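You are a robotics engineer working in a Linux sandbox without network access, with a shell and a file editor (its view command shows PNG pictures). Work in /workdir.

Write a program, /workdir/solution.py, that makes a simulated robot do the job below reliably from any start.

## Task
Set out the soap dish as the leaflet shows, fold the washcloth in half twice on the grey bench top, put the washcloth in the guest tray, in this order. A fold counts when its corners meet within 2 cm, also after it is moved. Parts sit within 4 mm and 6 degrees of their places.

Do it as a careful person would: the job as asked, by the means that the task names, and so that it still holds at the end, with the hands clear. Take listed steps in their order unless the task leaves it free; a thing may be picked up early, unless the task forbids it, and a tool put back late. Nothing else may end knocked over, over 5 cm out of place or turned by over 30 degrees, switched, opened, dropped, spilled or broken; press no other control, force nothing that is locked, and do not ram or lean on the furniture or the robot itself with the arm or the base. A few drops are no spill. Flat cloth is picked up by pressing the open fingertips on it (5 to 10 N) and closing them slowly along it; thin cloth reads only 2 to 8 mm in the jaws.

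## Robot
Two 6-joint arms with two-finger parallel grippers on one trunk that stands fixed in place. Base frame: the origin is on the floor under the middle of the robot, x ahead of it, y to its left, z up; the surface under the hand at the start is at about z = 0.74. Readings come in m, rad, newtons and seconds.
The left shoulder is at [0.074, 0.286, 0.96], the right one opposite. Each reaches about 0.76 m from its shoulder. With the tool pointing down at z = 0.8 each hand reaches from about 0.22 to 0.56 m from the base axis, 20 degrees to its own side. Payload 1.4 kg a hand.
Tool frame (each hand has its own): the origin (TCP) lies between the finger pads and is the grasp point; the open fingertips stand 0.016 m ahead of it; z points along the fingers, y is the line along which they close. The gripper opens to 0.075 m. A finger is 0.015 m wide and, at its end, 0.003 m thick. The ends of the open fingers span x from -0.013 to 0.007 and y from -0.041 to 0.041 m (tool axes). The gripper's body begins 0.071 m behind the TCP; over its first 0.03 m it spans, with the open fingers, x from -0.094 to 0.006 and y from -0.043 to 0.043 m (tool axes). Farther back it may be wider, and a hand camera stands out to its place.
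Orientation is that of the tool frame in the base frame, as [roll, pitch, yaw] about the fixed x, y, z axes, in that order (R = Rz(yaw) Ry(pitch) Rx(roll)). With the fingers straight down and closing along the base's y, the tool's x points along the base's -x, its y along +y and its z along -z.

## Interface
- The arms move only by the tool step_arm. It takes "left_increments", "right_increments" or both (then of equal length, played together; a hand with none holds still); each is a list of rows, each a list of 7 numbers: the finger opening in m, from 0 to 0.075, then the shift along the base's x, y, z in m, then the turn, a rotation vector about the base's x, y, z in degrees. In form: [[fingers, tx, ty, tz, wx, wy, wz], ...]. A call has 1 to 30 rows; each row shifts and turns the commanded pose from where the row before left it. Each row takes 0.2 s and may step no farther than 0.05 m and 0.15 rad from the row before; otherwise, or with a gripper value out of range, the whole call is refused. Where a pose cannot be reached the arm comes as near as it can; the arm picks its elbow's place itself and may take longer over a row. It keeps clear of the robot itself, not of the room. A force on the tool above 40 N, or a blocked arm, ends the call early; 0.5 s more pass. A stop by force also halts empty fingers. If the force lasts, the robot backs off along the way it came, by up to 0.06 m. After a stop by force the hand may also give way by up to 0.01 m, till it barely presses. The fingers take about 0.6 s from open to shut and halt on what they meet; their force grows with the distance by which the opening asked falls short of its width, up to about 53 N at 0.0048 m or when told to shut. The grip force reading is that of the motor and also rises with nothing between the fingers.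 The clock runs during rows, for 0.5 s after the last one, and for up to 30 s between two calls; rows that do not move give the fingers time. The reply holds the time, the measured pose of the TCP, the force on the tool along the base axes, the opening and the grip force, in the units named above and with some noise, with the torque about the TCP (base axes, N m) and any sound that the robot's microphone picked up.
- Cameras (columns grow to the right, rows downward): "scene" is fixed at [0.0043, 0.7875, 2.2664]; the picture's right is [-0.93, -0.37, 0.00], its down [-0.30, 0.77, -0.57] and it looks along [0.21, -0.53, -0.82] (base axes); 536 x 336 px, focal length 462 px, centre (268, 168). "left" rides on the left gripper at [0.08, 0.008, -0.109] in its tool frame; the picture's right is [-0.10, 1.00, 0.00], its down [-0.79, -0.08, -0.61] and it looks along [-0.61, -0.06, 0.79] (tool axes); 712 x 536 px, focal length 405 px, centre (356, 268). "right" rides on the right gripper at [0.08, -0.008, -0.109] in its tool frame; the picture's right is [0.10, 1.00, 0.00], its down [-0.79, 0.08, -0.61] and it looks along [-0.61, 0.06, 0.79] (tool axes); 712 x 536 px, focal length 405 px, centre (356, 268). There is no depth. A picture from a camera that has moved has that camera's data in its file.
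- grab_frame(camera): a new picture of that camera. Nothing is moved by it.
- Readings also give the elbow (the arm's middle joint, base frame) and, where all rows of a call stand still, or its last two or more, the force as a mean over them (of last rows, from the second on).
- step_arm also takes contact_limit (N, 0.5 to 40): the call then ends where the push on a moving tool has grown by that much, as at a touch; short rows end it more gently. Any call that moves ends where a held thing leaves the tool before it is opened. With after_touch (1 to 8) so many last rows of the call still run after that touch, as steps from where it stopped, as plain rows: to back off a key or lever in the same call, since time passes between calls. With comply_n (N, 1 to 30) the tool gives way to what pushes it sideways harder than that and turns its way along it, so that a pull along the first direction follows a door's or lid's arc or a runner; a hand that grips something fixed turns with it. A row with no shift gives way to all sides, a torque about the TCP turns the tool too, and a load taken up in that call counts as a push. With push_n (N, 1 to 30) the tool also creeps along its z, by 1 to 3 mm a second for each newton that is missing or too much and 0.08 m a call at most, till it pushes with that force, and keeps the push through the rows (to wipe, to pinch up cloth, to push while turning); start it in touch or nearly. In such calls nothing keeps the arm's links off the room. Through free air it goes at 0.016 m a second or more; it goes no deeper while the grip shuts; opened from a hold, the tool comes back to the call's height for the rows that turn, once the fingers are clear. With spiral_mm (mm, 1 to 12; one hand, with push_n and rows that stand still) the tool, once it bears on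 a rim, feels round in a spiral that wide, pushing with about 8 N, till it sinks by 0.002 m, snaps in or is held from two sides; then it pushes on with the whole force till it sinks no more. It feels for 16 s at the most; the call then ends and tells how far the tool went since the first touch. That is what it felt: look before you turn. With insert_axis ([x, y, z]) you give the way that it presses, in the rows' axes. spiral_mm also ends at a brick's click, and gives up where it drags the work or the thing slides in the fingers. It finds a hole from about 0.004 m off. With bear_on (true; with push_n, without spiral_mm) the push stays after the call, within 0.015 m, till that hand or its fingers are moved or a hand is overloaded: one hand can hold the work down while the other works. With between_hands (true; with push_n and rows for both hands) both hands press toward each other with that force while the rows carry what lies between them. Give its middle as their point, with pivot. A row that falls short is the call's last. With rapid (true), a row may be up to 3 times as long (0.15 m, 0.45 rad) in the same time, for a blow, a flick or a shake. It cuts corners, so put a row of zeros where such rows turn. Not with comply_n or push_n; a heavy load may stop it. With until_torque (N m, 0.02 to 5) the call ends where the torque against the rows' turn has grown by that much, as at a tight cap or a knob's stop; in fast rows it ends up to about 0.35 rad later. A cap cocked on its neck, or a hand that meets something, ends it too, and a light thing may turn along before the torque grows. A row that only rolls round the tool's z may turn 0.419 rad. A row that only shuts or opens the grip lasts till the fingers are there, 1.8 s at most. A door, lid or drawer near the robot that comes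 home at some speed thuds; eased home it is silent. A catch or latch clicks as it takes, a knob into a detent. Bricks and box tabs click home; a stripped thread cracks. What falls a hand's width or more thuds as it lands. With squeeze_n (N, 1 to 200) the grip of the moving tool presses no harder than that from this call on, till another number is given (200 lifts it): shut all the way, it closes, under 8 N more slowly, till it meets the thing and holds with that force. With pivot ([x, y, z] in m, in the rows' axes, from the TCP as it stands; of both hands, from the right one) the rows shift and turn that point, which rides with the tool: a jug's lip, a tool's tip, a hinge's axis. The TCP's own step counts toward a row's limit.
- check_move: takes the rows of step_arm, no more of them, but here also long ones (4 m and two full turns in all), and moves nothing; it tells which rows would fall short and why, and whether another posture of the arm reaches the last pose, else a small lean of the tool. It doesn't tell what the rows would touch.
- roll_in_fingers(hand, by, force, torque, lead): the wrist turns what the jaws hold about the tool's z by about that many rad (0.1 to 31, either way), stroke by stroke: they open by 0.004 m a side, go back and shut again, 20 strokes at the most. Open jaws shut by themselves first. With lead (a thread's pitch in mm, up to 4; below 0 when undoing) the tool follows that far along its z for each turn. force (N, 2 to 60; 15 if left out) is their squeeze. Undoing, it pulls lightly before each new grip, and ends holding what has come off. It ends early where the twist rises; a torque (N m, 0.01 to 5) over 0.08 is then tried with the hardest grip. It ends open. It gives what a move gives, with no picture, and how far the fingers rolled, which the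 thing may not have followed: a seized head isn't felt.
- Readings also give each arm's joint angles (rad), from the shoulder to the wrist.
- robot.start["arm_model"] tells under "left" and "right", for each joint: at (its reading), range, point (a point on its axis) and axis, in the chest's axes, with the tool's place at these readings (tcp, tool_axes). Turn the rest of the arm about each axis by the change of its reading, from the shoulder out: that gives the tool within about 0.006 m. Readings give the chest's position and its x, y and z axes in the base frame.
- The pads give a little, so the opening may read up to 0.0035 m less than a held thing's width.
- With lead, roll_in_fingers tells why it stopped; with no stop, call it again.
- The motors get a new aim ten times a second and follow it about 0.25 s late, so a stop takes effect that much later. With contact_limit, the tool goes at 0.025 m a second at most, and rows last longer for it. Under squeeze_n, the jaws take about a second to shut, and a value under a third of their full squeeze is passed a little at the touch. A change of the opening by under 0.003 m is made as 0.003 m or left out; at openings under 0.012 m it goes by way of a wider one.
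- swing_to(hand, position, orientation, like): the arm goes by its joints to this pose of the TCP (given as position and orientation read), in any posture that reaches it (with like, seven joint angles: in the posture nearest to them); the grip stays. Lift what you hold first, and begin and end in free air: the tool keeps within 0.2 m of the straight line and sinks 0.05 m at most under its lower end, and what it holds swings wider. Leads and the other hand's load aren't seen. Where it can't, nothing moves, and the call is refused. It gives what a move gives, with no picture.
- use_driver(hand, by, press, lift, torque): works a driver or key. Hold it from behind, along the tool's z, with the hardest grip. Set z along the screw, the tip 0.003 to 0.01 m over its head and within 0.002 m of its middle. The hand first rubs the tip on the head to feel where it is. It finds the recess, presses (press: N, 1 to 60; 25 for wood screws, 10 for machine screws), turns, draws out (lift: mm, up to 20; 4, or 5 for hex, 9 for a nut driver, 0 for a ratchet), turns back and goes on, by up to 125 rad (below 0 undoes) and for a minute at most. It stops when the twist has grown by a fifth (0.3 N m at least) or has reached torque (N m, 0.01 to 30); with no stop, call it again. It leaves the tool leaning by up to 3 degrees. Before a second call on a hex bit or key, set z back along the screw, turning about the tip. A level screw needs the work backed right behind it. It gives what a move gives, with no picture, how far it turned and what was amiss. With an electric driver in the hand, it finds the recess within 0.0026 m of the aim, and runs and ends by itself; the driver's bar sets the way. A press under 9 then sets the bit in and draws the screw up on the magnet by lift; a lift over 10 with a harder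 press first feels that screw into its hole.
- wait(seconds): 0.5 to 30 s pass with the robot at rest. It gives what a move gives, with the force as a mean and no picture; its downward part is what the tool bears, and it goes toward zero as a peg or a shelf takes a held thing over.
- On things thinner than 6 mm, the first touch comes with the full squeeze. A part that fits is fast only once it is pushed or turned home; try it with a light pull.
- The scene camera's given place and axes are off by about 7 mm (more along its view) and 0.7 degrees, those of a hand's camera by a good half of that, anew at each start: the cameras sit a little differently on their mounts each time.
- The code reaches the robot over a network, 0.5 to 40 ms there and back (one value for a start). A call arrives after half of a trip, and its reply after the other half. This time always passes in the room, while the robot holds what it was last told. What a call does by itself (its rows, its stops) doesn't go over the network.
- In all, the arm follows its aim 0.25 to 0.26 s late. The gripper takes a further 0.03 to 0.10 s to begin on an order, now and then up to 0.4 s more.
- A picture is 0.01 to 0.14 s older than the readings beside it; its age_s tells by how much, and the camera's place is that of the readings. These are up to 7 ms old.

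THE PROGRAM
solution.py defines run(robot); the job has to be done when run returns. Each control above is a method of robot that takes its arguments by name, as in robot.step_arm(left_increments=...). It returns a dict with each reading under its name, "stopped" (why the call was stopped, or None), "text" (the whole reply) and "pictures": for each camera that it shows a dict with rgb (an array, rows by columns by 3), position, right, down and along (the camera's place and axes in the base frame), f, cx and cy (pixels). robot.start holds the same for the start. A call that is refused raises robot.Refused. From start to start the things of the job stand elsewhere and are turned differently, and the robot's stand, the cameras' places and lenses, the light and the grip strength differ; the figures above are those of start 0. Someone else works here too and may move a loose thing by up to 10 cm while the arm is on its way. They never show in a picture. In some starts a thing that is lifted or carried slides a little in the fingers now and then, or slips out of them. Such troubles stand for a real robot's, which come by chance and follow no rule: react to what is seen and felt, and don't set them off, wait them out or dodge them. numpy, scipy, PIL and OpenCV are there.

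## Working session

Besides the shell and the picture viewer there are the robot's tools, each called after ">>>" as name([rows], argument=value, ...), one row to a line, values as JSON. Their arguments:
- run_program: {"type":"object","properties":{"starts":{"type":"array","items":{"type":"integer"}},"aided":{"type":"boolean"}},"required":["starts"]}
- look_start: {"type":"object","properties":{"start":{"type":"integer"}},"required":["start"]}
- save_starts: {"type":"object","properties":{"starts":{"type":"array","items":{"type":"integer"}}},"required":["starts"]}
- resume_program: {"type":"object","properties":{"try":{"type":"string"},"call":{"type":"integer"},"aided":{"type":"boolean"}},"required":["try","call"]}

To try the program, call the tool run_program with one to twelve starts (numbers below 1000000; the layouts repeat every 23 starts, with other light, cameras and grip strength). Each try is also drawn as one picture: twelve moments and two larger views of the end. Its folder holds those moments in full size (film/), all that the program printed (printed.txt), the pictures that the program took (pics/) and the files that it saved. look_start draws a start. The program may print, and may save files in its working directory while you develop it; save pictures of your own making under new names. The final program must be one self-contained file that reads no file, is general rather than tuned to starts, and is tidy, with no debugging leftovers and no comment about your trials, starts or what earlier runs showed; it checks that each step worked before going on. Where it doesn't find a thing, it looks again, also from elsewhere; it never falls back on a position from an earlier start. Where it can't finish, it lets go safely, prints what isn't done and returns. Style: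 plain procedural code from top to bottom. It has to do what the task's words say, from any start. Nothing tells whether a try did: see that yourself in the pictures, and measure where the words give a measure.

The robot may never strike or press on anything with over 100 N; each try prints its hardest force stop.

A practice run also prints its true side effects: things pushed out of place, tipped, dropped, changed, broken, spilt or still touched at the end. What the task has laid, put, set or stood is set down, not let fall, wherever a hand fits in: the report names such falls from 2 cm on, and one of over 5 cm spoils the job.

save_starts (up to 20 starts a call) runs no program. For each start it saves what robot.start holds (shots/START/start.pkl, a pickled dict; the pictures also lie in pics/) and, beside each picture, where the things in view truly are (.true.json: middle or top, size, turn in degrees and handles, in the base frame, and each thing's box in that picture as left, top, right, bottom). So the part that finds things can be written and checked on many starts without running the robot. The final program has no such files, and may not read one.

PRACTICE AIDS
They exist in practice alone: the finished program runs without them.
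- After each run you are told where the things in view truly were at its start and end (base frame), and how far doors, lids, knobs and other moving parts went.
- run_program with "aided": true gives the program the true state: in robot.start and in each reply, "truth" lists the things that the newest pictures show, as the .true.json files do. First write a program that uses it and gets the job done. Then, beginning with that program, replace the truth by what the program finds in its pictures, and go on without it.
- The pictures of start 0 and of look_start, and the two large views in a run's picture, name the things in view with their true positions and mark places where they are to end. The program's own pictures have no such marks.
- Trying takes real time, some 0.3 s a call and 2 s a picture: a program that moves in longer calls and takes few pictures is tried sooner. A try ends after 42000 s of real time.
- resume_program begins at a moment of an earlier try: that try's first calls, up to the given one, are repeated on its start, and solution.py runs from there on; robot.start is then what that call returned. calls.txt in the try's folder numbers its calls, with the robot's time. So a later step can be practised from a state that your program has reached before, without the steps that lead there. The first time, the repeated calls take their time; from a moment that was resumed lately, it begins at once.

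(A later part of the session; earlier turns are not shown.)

```bash
cd /workdir; cat dev/f8.py; python3 dev/f8.py 044 2>&1 | head -120; grep -h "WALL" runs/044_start133/dbg.txt
```

```text
import re,sys,glob,ast,numpy as np
# fold 1: how each side's two corners moved in the pinch, and the result
for run in sys.argv[1:]:
  for d in sorted(glob.glob(f'/workdir/runs/{run}_start*')):
    L=open(d+'/dbg.txt').read().split('\n'); flat=None
    for l in L:
        m=re.match(r'\[(\d+)\] CLOTH (look 0|pinched|draped) (\[\[.*?\]\])',l)
        if m:
            c=np.array(ast.literal_eval(m[3]))[:,:2]
            if m[2]=='look 0': flat=c; 
            elif m[2]=='pinched': pin=c; n=m[1]
            elif flat is not None and 'pin' in globals() and pin is not None:
                mid=flat.mean(0); o={}
                for i in range(4): o[('F' if flat[i,0]>mid[0] else 'N')+('L' if flat[i,1]>mid[1] else 'R')]=i
                if len(o)<4: pin=None; continue
                ax=(flat[o['FL']]+flat[o['FR']]-flat[o['NL']]-flat[o['NR']]); ax=ax/np.linalg.norm(ax)
                s=f"{d.split('/')[-1]:14s} call {n:>4}"
                for side in 'LR':
                    f,nr=o['F'+side],o['N'+side]
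                    s+=f" | {side}: len {np.linalg.norm(flat[f]-flat[nr]):.0f} far {(pin[f]-flat[f])@ax:4.0f} near {(pin[nr]-flat[nr])@ax:3.0f} -> near-far {str((c[nr]-c[f]).tolist()):10s}"
                print(s,box[:75]); pin=None
        m=re.match(r'\[(\d+)\] BOX 0 \(.*?\) (.*) corners',l)
        if m: box=m[2]
044_start127   call  484 | L: len 271 far  -22 near  28 -> near-far [-5, 1]    | R: len 270 far   -9 near  20 -> near-far [-9, 1]    size [273. 276.] stray 4 gaps [4. 3. 0. 4.]
044_start128   call  419 | L: len 270 far  -19 near  18 -> near-far [0, -5]    | R: len 272 far  -18 near  18 -> near-far [-4, -5]   size [277. 278.] stray 3 gaps [2. 3. 3. 3.]
044_start129   call  678 | L: len 268 far   -9 near  41 -> near-far [-2, 10]   | R: len 275 far  -22 near  24 -> near-far [16, 10]   size [273. 277.] stray 5 gaps [3. 7. 1. 3.]
044_start130   call  465 | L: len 273 far  -20 near  19 -> near-far [11, -5]   | R: len 270 far  -12 near  24 -> near-far [-2, -6]   size [275. 281.] stray 5 gaps [3. 4. 2. 3.]
044_start131   call  598 | L: len 270 far  -12 near  17 -> near-far [-8, -1]   | R: len 271 far  -15 near  20 -> near-far [-10, -2]  size [276. 272.] stray 4 gaps [5. 4. 3. 2.]
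044_start132   call  427 | L: len 272 far  -20 near  12 -> near-far [-12, 16]  | R: len 270 far  -27 near  13 -> near-far [20, 17]   size [275. 274.] stray 3 gaps [3. 4. 3. 3.]
044_start133   call  453 | L: len 274 far  -14 near  25 -> near-far [-7, 4]    | R: len 266 far  -21 near  20 -> near-far [8, 6]     size [276. 280.] stray 5 gaps [2. 7. 3. 5.]
044_start134   call  718 | L: len 273 far  -10 near  23 -> near-far [-11, 5]   | R: len 272 far  -22 near  19 -> near-far [8, 3]     size [277. 278.] stray 3 gaps [2. 3. 2. 4.]
044_start136   call  461 | L: len 273 far  -24 near  23 -> near-far [1, -3]    | R: len 272 far  -19 near  20 -> near-far [-12, -5]  size [280. 278.] stray 4 gaps [4. 5. 3. 2.]
044_start137   call  377 | L: len 273 far  -23 near  26 -> near-far [3, -3]    | R: len 272 far  -17 near  20 -> near-far [-2, -1]   size [277. 279.] stray 3 gaps [2. 4. 3. 3.]
044_start138   call  454 | L: len 272 far  -21 near  16 -> near-far [0, -4]    | R: len 265 far  -14 near  16 -> near-far [-6, -2]   size [275. 274.] stray 4 gaps [1. 6. 5. 2.]
[84] WALL 8 sim 162.0000
[146] WALL 14 sim 255.0000
[234] WALL 23 sim 385.9000
[327] WALL 33 sim 516.5000
[328] WALL 33 sim 517.2000
[439] WALL 74 sim 747.4000
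[475] WALL 79 sim 816.2000
[538] WALL 86 sim 929.7000
[609] WALL 101 sim 1064.8000
```

```bash
cd /workdir; for k in 127 128 130 132 133 136 137 138; do echo == $k; grep -h "CORNERS" runs/044_start$k/dbg.txt | grep -v apart | cut -c1-220; done; sed -n 275,287p src/50_cloth.py; grep -n "def corner_log" -A22 dev/hooks.py
```

```text
== 127
[579] CORNERS quarter x [-4,5,3,-3] y [-2,-4,0,7] z [3,9,15,24] xy 14 top 35 w 0.0 0.0
[612] CORNERS left shut x [-4,5,3,-5] y [-3,-5,1,6] z [3,9,15,24] xy 15 top 43 w 0.0082 0.0
[620] CORNERS propped x [-6,4,9,-7] y [-4,-6,2,10] z [4,8,13,27] xy 19 top 107 w 0.0082 0.0696
[627] CORNERS right shut x [-13,-3,17,0] y [10,1,-8,-3] z [15,14,33,34] xy 35 top 46 w 0.0082 0.0094
[634] CORNERS hanging x [-11,0,13,-2] y [3,-3,-2,2] z [203,209,233,226] xy 24 top 233 w 0.0403 0.0091
[639] CORNERS laid x [-14,-3,17,0] y [5,-1,-4,0] z [22,26,42,42] xy 33 top 54 w 0.0403 0.0091
[651] CORNERS stowed x [-1,3,7,-9] y [-5,-12,4,14] z [8,12,20,29] xy 29 top 36 w 0.0403 0.0
== 128
[503] CORNERS quarter x [-5,-2,4,4] y [-4,1,-6,8] z [4,9,15,25] xy 15 top 28 w 0.0 0.0
[532] CORNERS left shut x [-5,-1,4,0] y [-3,1,-6,8] z [4,9,15,25] xy 15 top 31 w 0.0058 0.0
[574] CORNERS left shut x [-4,-1,5,-2] y [-4,1,-6,8] z [4,9,15,25] xy 16 top 35 w 0.0074 0.0
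[580] CORNERS propped x [-2,1,9,-8] y [-5,0,-5,9] z [4,9,16,25] xy 22 top 95 w 0.0074 0.0698
[587] CORNERS right shut x [-2,1,10,-8] y [-4,-2,-1,8] z [18,24,34,33] xy 20 top 40 w 0.0074 0.0083
[594] CORNERS hanging x [-1,2,8,-9] y [-9,-4,3,10] z [216,220,228,219] xy 20 top 228 w 0.0403 0.008
[599] CORNERS laid x [-4,1,11,-8] y [-7,-5,2,9] z [36,42,50,48] xy 20 top 57 w 0.0403 0.008
[610] CORNERS stowed x [-4,-3,9,-2] y [-4,-7,-3,14] z [8,14,19,31] xy 21 top 52 w 0.0403 0.0
== 130
[552] CORNERS quarter x [-7,-5,1,9] y [-6,-1,-5,11] z [3,9,16,25] xy 23 top 28 w 0.0 0.0
[583] CORNERS left shut x [-7,-4,2,8] y [-6,0,-5,11] z [3,9,16,25] xy 23 top 37 w 0.0087 0.0
[593] CORNERS propped x [-10,-4,6,9] y [-8,-1,-3,12] z [3,9,14,25] xy 28 top 97 w 0.0087 0.0696
[600] CORNERS right shut x [-6,-3,6,3] y [-3,-3,-4,10] z [27,30,33,30] xy 16 top 37 w 0.0087 0.0087
[607] CORNERS hanging x [-6,-4,5,5] y [-5,-2,0,7] z [228,227,231,222] xy 17 top 231 w 0.0399 0.0084
[613] CORNERS laid x [-8,-6,8,6] y [-6,-1,-2,10] z [53,51,53,49] xy 21 top 60 w 0.0399 0.0084
[624] CORNERS stowed x [-10,-8,7,11] y [-7,-5,-4,15] z [22,29,31,41] xy 30 top 51 w 0.0399 0.0
== 132
[510] CORNERS quarter x [7,-14,9,-2] y [3,-10,3,4] z [3,7,17,22] xy 26 top 35 w 0.0 0.0
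[542] CORNERS left shut x [6,-14,9,-2] y [3,-11,3,4] z [3,7,17,22] xy 27 top 38 w 0.0085 0.0
[551] CORNERS propped x [5,-16,15,-3] y [-1,-12,5,7] z [3,10,12,20] xy 35 top 98 w 0.0085 0.0697
[558] CORNERS right shut x [-12,-10,19,2] y [4,-15,5,5] z [3,34,28,33] xy 35 top 39 w 0.0085 0.0122
[565] CORNERS hanging x [-9,-13,19,3] y [-13,-5,8,10] z [204,248,235,234] xy 35 top 248 w 0.0405 0.0092
[571] CORNERS laid x [-14,-12,20,6] y [3,-11,1,7] z [19,64,49,53] xy 34 top 64 w 0.0405 0.009
[582] CORNERS stowed x [1,-19,14,4] y [-4,-17,9,12] z [8,14,17,24] xy 41 top 43 w 0.0405 0.0
== 133
[539] CORNERS quarter x [6,-3,1,-3] y [2,-3,-4,4] z [6,10,18,25] xy 9 top 32 w 0.0 0.0
[570] CORNERS left shut x [6,-2,1,-4] y [3,-2,-4,4] z [6,10,17,25] xy 10 top 44 w 0.0081 0.0
[580] CORNERS propped x [11,-7,-1,-2] y [3,-4,-5,5] z [8,10,16,25] xy 19 top 104 w 0.0081 0.0694
[587] CORNERS right shut x [6,-4,-1,-3] y [5,-4,-4,4] z [20,35,39,39] xy 13 top 44 w 0.0081 0.0088
[594] CORNERS hanging x [10,-4,-3,-3] y [1,-4,-2,5] z [217,232,238,230] xy 16 top 238 w 0.0401 0.0088
[599] CORNERS laid x [8,-3,-4,-1] y [2,-5,-4,7] z [39,57,62,56] xy 13 top 63 w 0.0401 0.0088
[610] CORNERS stowed x [9,-4,-2,-3] y [5,-7,-5,7] z [13,14,21,30] xy 17 top 38 w 0.0401 0.0
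== 136
[555] CORNERS quarter x [-12,-2,6,7] y [-2,3,-7,7] z [3,7,12,20] xy 21 top 33 w 0.0 0.0
[589] CORNERS left shut x [-11,-1,7,7] y [-2,3,-7,7] z [3,7,12,19] xy 20 top 35 w 0.0071 0.0
[599] CORNERS propped x [-11,-1,11,-1] y [-5,1,-6,9] z [4,5,9,20] xy 22 top 96 w 0.0071 0.0695
[606] CORNERS right shut x [-17,2,17,-2] y [9,-7,-7,5] z [17,28,37,31] xy 38 top 43 w 0.0071 0.009
[613] CORNERS hanging x [-12,3,12,-3] y [3,-6,-3,6] z [202,223,233,218] xy 25 top 233 w 0.0401 0.0088
[619] CORNERS laid x [-17,1,17,-1] y [4,-8,-4,7] z [41,55,63,54] xy 35 top 67 w 0.0401 0.0088
[631] CORNERS stowed x [-11,-3,10,4] y [-3,-4,-6,14] z [10,13,17,29] xy 23 top 51 w 0.0401 0.0
== 137
[457] CORNERS quarter x [-5,-4,1,7] y [-4,-3,-3,10] z [3,9,15,21] xy 18 top 32 w 0.0 0.0
[492] CORNERS left shut x [-5,-3,2,5] y [-4,-4,-3,10] z [3,9,15,21] xy 16 top 38 w 0.0078 0.0
[502] CORNERS propped x [-5,-3,4,4] y [-4,-4,-3,10] z [3,8,14,22] xy 17 top 100 w 0.0078 0.0694
[509] CORNERS right shut x [-8,1,6,2] y [-2,-6,-3,10] z [13,22,27,27] xy 16 top 38 w 0.0078 0.0086
[515] CORNERS hanging x [-5,0,4,1] y [-5,-7,0,12] z [198,211,216,211] xy 18 top 216 w 0.0398 0.0086
[521] CORNERS laid x [-10,0,7,4] y [-6,-7,0,13] z [41,53,54,52] xy 23 top 66 w 0.0398 0.0086
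[532] CORNERS stowed x [-7,-2,4,5] y [-4,-12,-1,17] z [8,12,21,26] xy 30 top 44 w 0.0398 0.0
== 138
[538] CORNERS quarter x [-7,-1,5,3] y [-2,-1,-5,8] z [3,9,16,22] xy 13 top 29 w 0.0 0.0
[569] CORNERS left shut x [-6,0,5,1] y [-3,-1,-4,8] z [3,9,16,22] xy 13 top 36 w 0.0083 0.0
[578] CORNERS propped x [-6,0,10,-5] y [-3,-1,-3,8] z [3,7,14,22] xy 19 top 99 w 0.0083 0.0698
[585] CORNERS right shut x [-6,2,13,-9] y [-2,-5,-1,8] z [18,24,34,38] xy 24 top 42 w 0.0083 0.0086
[592] CORNERS hanging x [-4,3,12,-10] y [-7,-6,2,11] z [210,219,226,222] xy 24 top 226 w 0.0403 0.0086
[598] CORNERS laid x [-7,2,14,-9] y [-4,-5,0,9] z [37,45,53,57] xy 25 top 59 w 0.0403 0.0083
[609] CORNERS stowed x [-9,-1,11,-1] y [0,-7,-3,11] z [8,11,18,26] xy 21 top 44 w 0.0403 0.0
    poses = {hand: hand_pose(hand) for hand in hands}
    glide([{hand: (pose[0] + 0.06 * UP - 0.07 * pose[1][:, 2] * [1, 1, 0], pose[1]) for hand, pose in poses.items()}], 0.014)


def drape(ends, way, path):
    """Lays down cloth that hangs from the hands, so that it trails behind them. They go along way to the
    poses ends; path tells how far before and how high over these they pass."""
    stops = [shifted(ends, height * UP - before * way) for before, height in path]
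    glide(stops[:1], rest=3)
    dbg("hanging", cloth_log("hanging"), [ps(hand_pose(hand)) for hand in ends])
    glide(stops[1:], 0.015)
    dbg("draped", pinch_log(stops[-1]), cloth_log("draped"))
    held = holds_cloth(ends)
93:def corner_log(tag):
94-    if not ROBOT['link'].truth.get('washcloth'): return ''
95-    look('scene'); c = true_cloth()
96-    if tag in ('quarter', 'start') or 'ORDER' not in TRY: TRY['ORDER'] = np.argsort(c[:, 2]); TRY['AX'] = np.eye(3)
97-    if tag in ('hanging', 'laid'): TRY['AX'] = yaw_matrix(yaw_of(hand_pose('right')[1]) + np.pi)
98-    c = c[TRY['ORDER']]; d = (c - c.mean(0)) * 1000 @ TRY['AX']
99-    xy = max(np.linalg.norm((a - b)[:2]) for a in d for b in d)
100-    dbg('CORNERS', f"{tag} x {d[:, 0].round().astype(int).tolist()} y {d[:, 1].round().astype(int).tolist()} z {((c[:, 2] - BENCH_Z) * 1000).round().astype(int).tolist()} xy {xy:.0f} top {(ROBOT['link'].truth['washcloth']['top_z'] - BENCH_Z) * 1000:.0f} w {ARM['left']['width']} {ARM['right']['width']}".replace(', ', ','))
101-    return ''
```

```bash
cd /workdir; for k in 127 128 130 132 133 136 137 138; do echo == $k; grep -hE "far corner|CLOTH (corner|gripped|mid|down)|\] mid|end down|end grip " runs/044_start$k/dbg.txt | cut -c1-200; done 2>&1 | head -120; cat dev/f2.py | head -40
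```

```text
== 127
[534] CLOTH corner [[468, 372, 10], [466, 94, 13], [457, 95, 5], [463, 373, 0]] d03 11 d12 12 d01 278 d23 278 d02 277 d13 279 open 0.5100 top 0.0240 w [0.0, 0.0] t 917.1000
[534] far corner -1 [0.4702 0.0989] [0.9145 0.0384] 
[538] CLOTH corner [[468, 372, 10], [466, 94, 13], [457, 95, 5], [463, 373, 0]] d03 11 d12 12 d01 278 d23 278 d02 277 d13 279 open 0.5100 top 0.0240 w [0.0, 0.0] t 921.4000
[538] far corner 1 [0.474  0.3812] [2.0822 1.0823] 
[538] end grip 55.0000 10.0000
[546] CLOTH gripped [[468, 372, 16], [467, 97, 13], [458, 98, 5], [461, 373, 7]] d03 11 d12 12 d01 275 d23 275 d02 274 d13 276 open 0.5000 top 0.0240 w [0.0043, 0.0] t 935.2000
[553] CLOTH mid [[466, 135, 67], [467, 96, 13], [458, 98, 5], [461, 143, 72]] d03 11 d12 12 d01 67 d23 81 d02 73 d13 76 open 0.2800 top 0.0720 w [0.0041, 0.0] t 945.9000
[553] mid [ 1.4163 -0.3254 -0.5823] [0.476  0.3823 0.74  ] [0.4711 0.0988 0.74  ] [0.4265 0.3653 0.74  ] [0.4239 0.1185 0.74  ]  
[556] CLOTH down [[459, 101, 22], [464, 96, 10], [456, 98, 3], [453, 108, 29]] d03 12 d12 11 d01 14 d23 28 d02 19 d13 25 open 0.2600 top 0.0350 w [0.0041, 0.0] t 948.4000
[556] end down [-3.4192  4.5679  0.9473]  
== 128
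[467] CLOTH corner [[477, 271, 7], [473, -6, 10], [470, -11, 6], [476, 266, -2]] d03 10 d12 7 d01 277 d23 277 d02 282 d13 272 open 0.5200 top 0.0180 w [0.0, 0.0] t 766.9000
[467] far corner -1 [ 0.4695 -0.0059] [2.1865 3.1864] 
[471] CLOTH corner [[477, 271, 7], [473, -6, 10], [470, -11, 6], [476, 266, -2]] d03 10 d12 7 d01 277 d23 277 d02 282 d13 272 open 0.5200 top 0.0180 w [0.0, 0.0] t 770.8000
[471] far corner 1 [0.4794 0.2803] [-1.1136 -0.8652] 
[471] end grip 55.0000 10.0000
[478] CLOTH gripped [[476, 274, 9], [476, 2, 10], [473, -3, 6], [474, 271, 0]] d03 10 d12 7 d01 272 d23 274 d02 277 d13 269 open 0.5200 top 0.0180 w [0.0058, 0.0] t 788.3000
[485] CLOTH mid [[473, 40, 83], [476, 1, 10], [473, -4, 6], [473, 48, 83]] d03 8 d12 7 d01 83 d23 93 d02 89 d13 87 open 0.2800 top 0.0830 w [0.0054, 0.0] t 799.4000
[485] mid [0.3016 0.3653 0.68  ] [0.4783 0.2794 0.74  ] [ 0.4716 -0.0091  0.74  ] [0.4292 0.2618 0.74  ] [0.4252 0.0121 0.74  ]  
[488] CLOTH down [[471, 5, 48], [475, 1, 10], [472, -4, 7], [470, 14, 48]] d03 9 d12 7 d01 38 d23 45 d02 42 d13 40 open 0.2700 top 0.0480 w [0.0054, 0.0] t 802.5000
[488] end down [2.4561 3.6204 4.2336]  
== 130
[517] CLOTH corner [[457, 272, 8], [463, -7, 10], [461, -12, 3], [467, 265, 0]] d03 15 d12 9 d01 279 d23 277 d02 284 d13 272 open 0.5100 top 0.0220 w [0.0, 0.0] t 891.5000
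[517] far corner -1 [ 0.4702 -0.0051] [3.0444 2.996 ] 
[521] CLOTH corner [[457, 272, 8], [463, -7, 10], [461, -12, 3], [467, 265, 0]] d03 15 d12 9 d01 279 d23 277 d02 284 d13 272 open 0.5100 top 0.0220 w [0.0, 0.0] t 895.4000
[521] far corner 1 [0.4726 0.2795] [ 1.0444 -0.8971] 
[521] end grip 55.0000 10.0000
[527] CLOTH gripped [[458, 271, 17], [464, -3, 10], [462, -9, 3], [467, 267, 6]] d03 15 d12 9 d01 274 d23 276 d02 280 d13 270 open 0.5000 top 0.0230 w [0.0042, 0.0] t 908.0000
[534] CLOTH mid [[460, 38, 85], [464, -3, 10], [462, -9, 3], [467, 49, 88]] d03 13 d12 9 d01 86 d23 103 d02 95 d13 94 open 0.2700 top 0.0880 w [0.0045, 0.0] t 918.9000
[534] mid [0.0959 1.2533 0.0339] [0.4736 0.2786 0.74  ] [ 0.4732 -0.0081  0.74  ] [0.4251 0.2591 0.74  ] [0.4269 0.0139 0.74  ]  
[537] CLOTH down [[456, 10, 54], [464, -3, 11], [462, -9, 3], [463, 21, 57]] d03 13 d12 10 d01 46 d23 62 d02 55 d13 52 open 0.2600 top 0.0570 w [0.0045, 0.0] t 922.2000
[537] end down [-0.069   9.4157  7.5041]  
== 132
[475] CLOTH corner [[480, 262, 3], [460, -12, 7], [481, 3, 5], [469, 277, -9]] d03 22 d12 26 d01 275 d23 275 d02 259 d13 290 open 0.5100 top 0.0290 w [0.0, 0.0] t 784.9000
[475] far corner -1 [ 0.467  -0.0038] [6.0433 5.0272] 
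[479] CLOTH corner [[480, 262, 3], [460, -12, 7], [481, 3, 5], [469, 277, -9]] d03 22 d12 26 d01 275 d23 275 d02 259 d13 290 open 0.5100 top 0.0290 w [0.0, 0.0] t 788.8000
[479] far corner 1 [0.4706 0.2749] [2.0595 7.9747] 
[479] end grip 55.0000 10.0000
[485] CLOTH gripped [[479, 266, 4], [461, -8, 7], [482, 5, 5], [465, 277, 5]] d03 18 d12 25 d01 275 d23 273 d02 261 d13 285 open 0.5000 top 0.0290 w [0.0039, 0.0] t 805.7000
[492] CLOTH mid [[481, 44, 72], [461, -9, 7], [482, 5, 5], [470, 46, 78]] d03 13 d12 25 d01 86 d23 85 d02 78 d13 90 open 0.2700 top 0.0780 w [0.0039, 0.0] t 816.9000
[492] mid [ 0.4378 -0.0714 -1.9231] [0.4727 0.2828 0.74  ] [ 0.473  -0.0088  0.74  ] [0.423 0.266 0.74 ] [0.4255 0.0105 0.74  ]  
[495] CLOTH down [[477, 12, 38], [462, -9, 8], [482, 5, 5], [464, 15, 43]] d03 14 d12 25 d01 40 d23 43 d02 34 d13 42 open 0.2700 top 0.0430 w [0.0039, 0.0] t 820.1000
[495] end down [-2.1542  6.091   3.8952]  
== 133
[502] CLOTH corner [[474, 323, 4], [468, 46, 11], [476, 51, 9], [467, 325, -6]] d03 12 d12 10 d01 277 d23 275 d02 272 d13 280 open 0.5000 top 0.0240 w [0.0, 0.0] t 867.3000
[502] far corner -1 [0.4665 0.049 ] [4.2584 2.1216] 
[506] CLOTH corner [[474, 323, 4], [468, 46, 11], [476, 51, 9], [467, 325, -6]] d03 12 d12 10 d01 277 d23 275 d02 272 d13 280 open 0.5000 top 0.0240 w [0.0, 0.0] t 871.0000
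[506] far corner 1 [0.4745 0.3279] [1.2591 6.0321] 
[506] end grip 55.0000 10.0000
[514] CLOTH gripped [[473, 324, 9], [469, 47, 11], [476, 52, 9], [465, 324, 5]] d03 9 d12 9 d01 277 d23 272 d02 272 d13 277 open 0.5000 top 0.0230 w [0.005, 0.0] t 889.1000
[521] CLOTH mid [[472, 90, 71], [469, 47, 11], [476, 52, 9], [463, 94, 78]] d03 12 d12 9 d01 74 d23 82 d02 73 d13 82 open 0.2800 top 0.0780 w [0.005, 0.0] t 900.0000
[521] mid [0.0572 0.2155 0.3124] [0.4758 0.3339 0.74  ] [0.4707 0.0468 0.74  ] [0.4293 0.3197 0.74  ] [0.4269 0.065  0.74  ]  
[524] CLOTH down [[468, 53, 34], [469, 47, 11], [477, 52, 8], [458, 59, 40]] d03 13 d12 10 d01 24 d23 38 d02 28 d13 33 open 0.2500 top 0.0400 w [0.005, 0.0] t 902.6000
[524] end down [-1.0518  3.8747  4.2661]  
== 136
[521] CLOTH corner [[466, 370, 8], [467, 93, 10], [455, 89, 4], [467, 366, 1]] d03 8 d12 14 d01 277 d23 277 d02 281 d13 273 open 0.5200 top 0.0160 w [0.0, 0.0] t 879.8000
[521] far corner -1 [0.4715 0.0946] [1.0297 2.0134] 
[525] CLOTH corner [[466, 370, 8], [467, 93, 10], [455, 89, 4], [467, 366, 1]] d03 8 d12 14 d01 277 d23 277 d02 281 d13 273 open 0.5200 top 0.0160 w [0.0, 0.0] t 884.1000
[525] far corner 1 [0.4723 0.378 ] [-1.9676  3.0325] 
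[525] end grip 55.0000 10.0000
[531] CLOTH gripped [[468, 371, 17], [468, 99, 10], [457, 94, 5], [467, 369, 9]] d03 8 d12 13 d01 272 d23 275 d02 277 d13 270 open 0.5200 top 0.0200 w [0.0044, 0.0] t 896.7000
[537] CLOTH mid [[470, 132, 70], [468, 99, 10], [457, 94, 5], [472, 140, 69]] d03 8 d12 13 d01 69 d23 80 d02 76 d13 72 open 0.2700 top 0.0720 w [0.0044, 0.0] t 906.7000
[537] mid [-0.6405  0.6945 -0.5974] [0.4704 0.381  0.74  ] [0.4725 0.0926 0.74  ] [0.4221 0.3612 0.74  ] [0.4264 0.1146 0.74  ]  
[540] CLOTH down [[469, 95, 29], [466, 102, 9], [455, 98, 4], [471, 104, 30]] d03 9 d12 13 d01 21 d23 31 d02 29 d13 22 open 0.2500 top 0.0330 w [0.0044, 0.0] t 909.1000
[540] end down [-1.6507  3.4445  2.9354]  
== 137
[425] CLOTH corner [[480, 425, 0], [480, 149, 10], [478, 148, 4], [482, 421, -5]] d03 7 d12 6 d01 276 d23 273 d02 277 d13 272 open 0.5000 top 0.0130 w [0.0, 0.0] t 708.0000
[425] far corner -1 [0.4709 0.1525] [1.9112 0.1565] 
[429] CLOTH corner [[480, 425, 0], [480, 149, 10], [478, 148, 4], [482, 421, -5]] d03 7 d12 6 d01 276 d23 273 d02 277 d13 272 open 0.5000 top 0.0130 w [0.0, 0.0] t 712.8000
[429] far corner 1 [0.4748 0.4288] [-1.8973  8.1603] 
[429] end grip 55.0000 20.0000
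[435] CLOTH gripped [[478, 425, 15], [480, 149, 10], [478, 149, 4], [480, 423, 5]] d03 10 d12 6 d01 276 d23 274 d02 276 d13 274 open 0.5000 top 0.0150 w [0.0055, 0.0] t 738.3000
[439] CLOTH mid [[479, 185, 70], [480, 149, 10], [478, 149, 4], [484, 194, 69]] d03 10 d12 6 d01 70 d23 79 d02 75 d13 74 open 0.2800 top 0.0720 w [0.0052, 0.0] t 746.5000
[439] mid [ 0.491  -1.5775  0.9799] [0.473  0.4369 0.74  ] [0.4728 0.1524 0.74  ] [0.4244 0.4224 0.74  ] [0.4267 0.1702 0.74  ]  
[442] CLOTH down [[483, 149, 23], [480, 149, 9], [478, 149, 3], [488, 158, 26]] d03 11 d12 6 d01 14 d23 27 d02 21 d13 21 open 0.2600 top 0.0340 w [0.0052, 0.0] t 748.9000
[442] end down [2.6675 0.7883 3.7264]  
== 138
[502] CLOTH corner [[458, 323, 5], [457, 45, 11], [451, 44, 5], [457, 319, -2]] d03 8 d12 9 d01 278 d23 275 d02 279 d13 274 open 0.5200 top 0.0250 w [0.0, 0.0] t 802.8000
[502] far corner -1 [0.472  0.0441] [0.0616 0.0885] 
[506] CLOTH corner [[458, 323, 5], [457, 45, 11], [451, 44, 5], [457, 319, -2]] d03 8 d12 9 d01 278 d23 275 d02 279 d13 274 open 0.5200 top 0.0250 w [0.0, 0.0] t 806.5000
[506] far corner 1 [0.4715 0.3255] [2.0883 1.147 ] 
[506] end grip 55.0000 10.0000
[514] CLOTH gripped [[458, 321, 19], [458, 50, 11], [452, 48, 5], [457, 319, 12]] d03 7 d12 9 d01 271 d23 271 d02 273 d13 269 open 0.5000 top 0.0270 w [0.0043, 0.0] t 820.5000
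[520] CLOTH mid [[461, 85, 77], [458, 49, 11], [452, 48, 5], [460, 92, 76]] d03 7 d12 9 d01 75 d23 84 d02 81 d13 78 open 0.2600 top 0.0770 w [0.0043, 0.0] t 830.1000
[520] mid [ 1.2064  0.1807 -0.6487] [0.4736 0.3267 0.74  ] [0.472 0.044 0.74 ] [0.4282 0.3113 0.74  ] [0.4288 0.0621 0.74  ]  
[523] CLOTH down [[454, 55, 43], [456, 47, 11], [451, 45, 5], [454, 62, 41]] d03 7 d12 8 d01 33 d23 40 d02 39 d13 34 open 0.2600 top 0.0430 w [0.0043, 0.0] t 832.7000
[523] end down [-2.3935  8.1297  4.4521]  
from lib import *
import re,ast
run=sys.argv[1]
for d in sorted(glob.glob(f'/workdir/runs/{run}_start*'),key=lambda s:int(s.split('start')[1])):
    L=open(d+'/dbg.txt').read().split('\n'); prev=None; slides=0
    for i,l in enumerate(L):
        m=re.match(r'\[(\d+)\] CLOTH (look \d|gripped|down) (\[\[.*\]\])',l)
        if 'slide room' in l: slides+=1
        if not m: continue
        c=np.array(ast.literal_eval(m[3])); tag=m[2]
        if tag=='look 1':
            o=np.argsort(c[:,1]); r=o[:2][np.argsort(c[o[:2],2])]; le=o[2:][np.argsort(c[o[2:],2])]
            order=[r[0],r[1],le[1],le[0]]; slides=0; prev=f"{d[-2:]} [{m[1]}]"; out=''
            ey=unit((c[le].mean(0)-c[r].mean(0))*[1,1,0]); 
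        if prev is None or tag=='look 0': prev=None; continue
        k=c[order].astype(float)
        if tag=='gripped': ey=unit((k[2:].mean(0)-k[:2].mean(0))*[1,1,0])
        ex=np.cross(ey,UP); f=lambda v:f"({v@ex:3.0f},{v@ey:3.0f})"
        if tag in('look 1','gripped'): out+=f" {tag[:4]} R {f(k[0]-k[1])} L {f(k[3]-k[2])}"+(f" sl{slides}" if tag=='gripped' else '')
        else:
            k-=k[1]; out+=f" | {tag[:4]} "+' '.join(f(v) for v in k[[0,2,3]])+f" z{c[order][:,2].tolist()}".replace(' ','')
            if tag=='look 2': print(prev+out); prev=None
```

```bash
cd /workdir; grep -n "def go_look" -B32 -A28 src/*.py | cut -d- -f3- | cut -c1-170; for k in 127 128 130 132 133 136 137 138; do grep -hE "APART 2|\] ways|BOX tray|CLOTH tray" runs/044_start$k/dbg.txt | cut -c1-220; done
```

```text
# ------------------------------------------------------------------ looking round

def bearing(hand, point):
    away = point - ARM[hand]["point"][0]
    return np.arctan2(away[1], away[0])


def view_pose(hand, target, distance, axes, above):
    """The pose from which the camera sees the target at this angle above its axis."""
    place, camera_axes = ARM[hand]["camera"]
    return target - axes @ (distance * camera_axes @ [0, -np.sin(above), np.cos(above)] + place), axes



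    """Takes a picture of the target from the free pose in reach that is most like the one asked."""
    park(OTHER[hand])
    costs, poses = [], []
    for farther in (0, -0.03, 0.04, 0.08, 0.13, 0.2, 0.3):
        for share in (1, 0.75, 0.5, 0.25, 0):
            for more in np.arange(-20, 56, 5) * DEG:
                axes = tool_axes(bearing(hand, target) + swing * share, lean + more, side * share)
                pose = view_pose(hand, target, distance + farther, axes, above)
                if pose[0][2] >= floor and 0.16 < pose[0][0] < 0.57 and -27 * DEG < lean + more < 35 * DEG:
                    costs.append((farther / 0.06) ** 2 + ((1 - share) / 0.4) ** 2 + (more / (15 * DEG)) ** 2)
                    poses.append(pose)
    if not poses:
        return None
    costs = np.where(joints_for(hand, poses)[1] > 0.03, costs, np.inf)
    if np.isinf(costs.min()):
        return None
    travel(hand, poses[costs.argmin()], 0.86)
    return still_look(hand)


def still_look(hand):
    """A picture from the hand's camera once the arm has come to rest."""
    for _ in range(3):
        before = hand_pose(hand)
        set_grip(hand, ARM[hand]["grip"], 1)
        if miss(hand, before) < 0.0005:
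            break
    return look(hand)
[584] APART 2 left 0.0126 [0.4673 0.0997 0.752 ] -0.0493 [-0.0205  0.012   0.2474] 
[634] ways [41, 53, 4, 0] tray yaw -13
[649] CLOTH tray [[513, -342, 20], [506, -357, 12], [503, -349, 8], [500, -329, 29]] d03 20 d12 9 d01 18 d23 29 d02 17 d13 33 open 0.2700 top 0.0360 w [0.0403, 0.0] t 1134.6000
[649] BOX tray (0.4605 -0.2704 0.7400 | -9.3) size [142. 146.] stray 4 gaps [3. 6. 6. 6.] corners [[379, -331], [516, -353], [545, -209], [402, -189]] well [ 0.4673 -0.2627  0.745 ] -0.0111 
[657] APART 2 right 0.0127 [ 0.402  -0.1887  0.757 ] 2.9792 [ 0.0064 -0.013   0.2517] 
[508] APART 2 right 0.0148 [ 0.4765 -0.0109  0.752 ] -0.0510 [-0.0205  0.0125  0.2435] 
[594] ways [0, 22, 22, 7] tray yaw -129
[608] CLOTH tray [[407, -400, 19], [396, -395, 14], [397, -392, 8], [410, -380, 31]] d03 24 d12 7 d01 13 d23 29 d02 17 d13 27 open 0.2300 top 0.0520 w [0.0403, 0.0] t 1032.1000
[608] BOX tray (0.3896 -0.3032 0.7400 | -35.7) size [126. 139.] stray 8 gaps [ 4. 10.  7. 11.] corners [[313, -319], [394, -407], [481, -281], [370, -206]] well [ 0.3947 -0.313   0.745 ] -0.0108 
[615] APART 2 right 0.0208 [ 0.3698 -0.206   0.757 ] 2.5179 [-0.0058 -0.0171  0.2481] 
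[557] APART 2 right 0.0198 [ 0.4878 -0.0044  0.752 ] 0.0075 [-0.0222  0.0113  0.2488] 
[607] ways [59, 2, 40, 43] tray yaw 106
[622] CLOTH tray [[497, -390, 31], [492, -376, 29], [490, -375, 22], [517, -389, 41]] d03 22 d12 7 d01 15 d23 36 d02 19 d13 31 open 0.2200 top 0.0510 w [0.0399, 0.0] t 1082.9000
[622] BOX tray (0.5600 -0.3150 0.7400 | 17.7) size [146. 118.] stray 9 gaps [12. 10. 12.  4.] corners [[500, -402], [648, -343], [607, -233], [485, -282]] well [ 0.5477 -0.3255  0.745 ] -0.0013 
[630] APART 2 right 0.0191 [ 0.6069 -0.2328  0.757 ] 1.8805 [-0.0397 -0.0662  0.3215] 
[514] APART 2 right 0.0296 [ 0.469  -0.0037  0.752 ] -0.0023 [-0.0243  0.0117  0.2488] 
[565] ways [9, 28, 62, 0] tray yaw -91
[580] CLOTH tray [[385, -438, 17], [360, -405, 14], [372, -425, 8], [388, -428, 24]] d03 13 d12 24 d01 42 d23 23 d02 20 d13 38 open 0.2500 top 0.0430 w [0.0405, 0.0] t 979.5000
[580] BOX tray (0.4347 -0.3714 0.7400 | -0.7) size [144. 128.] stray 11 gaps [10.  5. 11. 13.] corners [[357, -429], [506, -442], [508, -297], [368, -318]] well [ 0.4389 -0.3728  0.745 ] -0.0105 
[588] APART 2 right 0.0103 [ 0.508 -0.297  0.757] 1.5591 [-0.0221 -0.0082  0.2444] 
[544] APART 2 left 0.0099 [0.4657 0.059  0.752 ] -0.0182 [-0.0198  0.0139  0.2482] 
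[594] ways [12, 3, 53, 48] tray yaw 147
[608] CLOTH tray [[562, -357, 21], [559, -358, 14], [576, -354, 13], [567, -346, 30]] d03 15 d12 17 d01 8 d23 21 d02 16 d13 22 open 0.2700 top 0.0380 w [0.0401, 0.0] t 1063.5000
[608] BOX tray (0.5393 -0.2677 0.7400 | -31.7) size [141. 144.] stray 4 gaps [15.  4.  1.  2.] corners [[436, -294], [561, -361], [641, -243], [519, -173]] well [ 0.552  -0.2667  0.745 ] -0.0109 
[616] APART 2 right 0.0055 [ 0.5188 -0.1729  0.757 ] 2.5883 [-0.0044 -0.0175  0.2446] 
[560] APART 2 left 0.0134 [0.4771 0.0894 0.752 ] -0.0372 [-0.0204  0.013   0.2477] 
[613] ways [38, 34, 0, 1] tray yaw -13
[629] CLOTH tray [[396, -294, 17], [401, -282, 13], [404, -274, 10], [417, -293, 29]] d03 24 d12 9 d01 14 d23 30 d02 23 d13 25 open 0.2300 top 0.0510 w [0.0401, 0.0] t 1079.7000
[629] BOX tray (0.4887 -0.2594 0.7400 | -16.9) size [138. 125.] stray 6 gaps [6. 9. 8. 2.] corners [[392, -294], [542, -342], [570, -209], [451, -193]] well [ 0.4831 -0.2591  0.745 ] -0.0195 
[637] APART 2 right 0.0156 [ 0.5697 -0.2091  0.757 ] 1.2760 [-0.0235 -0.0055  0.2427] 
[462] APART 2 left 0.0170 [0.4833 0.1496 0.752 ] -0.0108 [-0.0214  0.0125  0.2475] 
[515] ways [67, 2, 34, 57] tray yaw 94
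[530] CLOTH tray [[507, -250, 21], [496, -244, 12], [504, -239, 8], [525, -250, 26]] d03 19 d12 10 d01 15 d23 30 d02 17 d13 33 open 0.2600 top 0.0440 w [0.0398, 0.0] t 912.8000
[530] BOX tray (0.5609 -0.1758 0.7400 | 5.6) size [150. 134.] stray 8 gaps [10.  6. 12.  5.] corners [[486, -250], [642, -235], [627, -94], [488, -124]] well [ 0.5548 -0.1908  0.745 ] -0.0078 
[537] APART 2 right 0.0191 [ 0.6271 -0.0943  0.757 ] 1.6689 [-0.2232  0.0178  0.2516] 
[543] APART 2 left 0.0129 [0.4719 0.0384 0.752 ] -0.0679 [-0.0197  0.0162  0.2496] 
[592] ways [30, 32, 62, 0] tray yaw -57
[607] CLOTH tray [[436, -413, 18], [426, -405, 11], [427, -394, 8], [441, -395, 26]] d03 20 d12 11 d01 15 d23 23 d02 23 d13 23 open 0.2500 top 0.0440 w [0.0403, 0.0] t 996.1000
[607] BOX tray (0.4649 -0.3197 0.7400 | 34.2) size [141. 132.] stray 7 gaps [6. 9. 9. 5.] corners [[443, -419], [561, -330], [485, -229], [371, -300]] well [ 0.4641 -0.3217  0.745 ] -0.0197 
[615] APART 2 right 0.0170 [ 0.4853 -0.2295  0.757 ] 2.1675 [-0.01   -0.0155  0.2466] 
```

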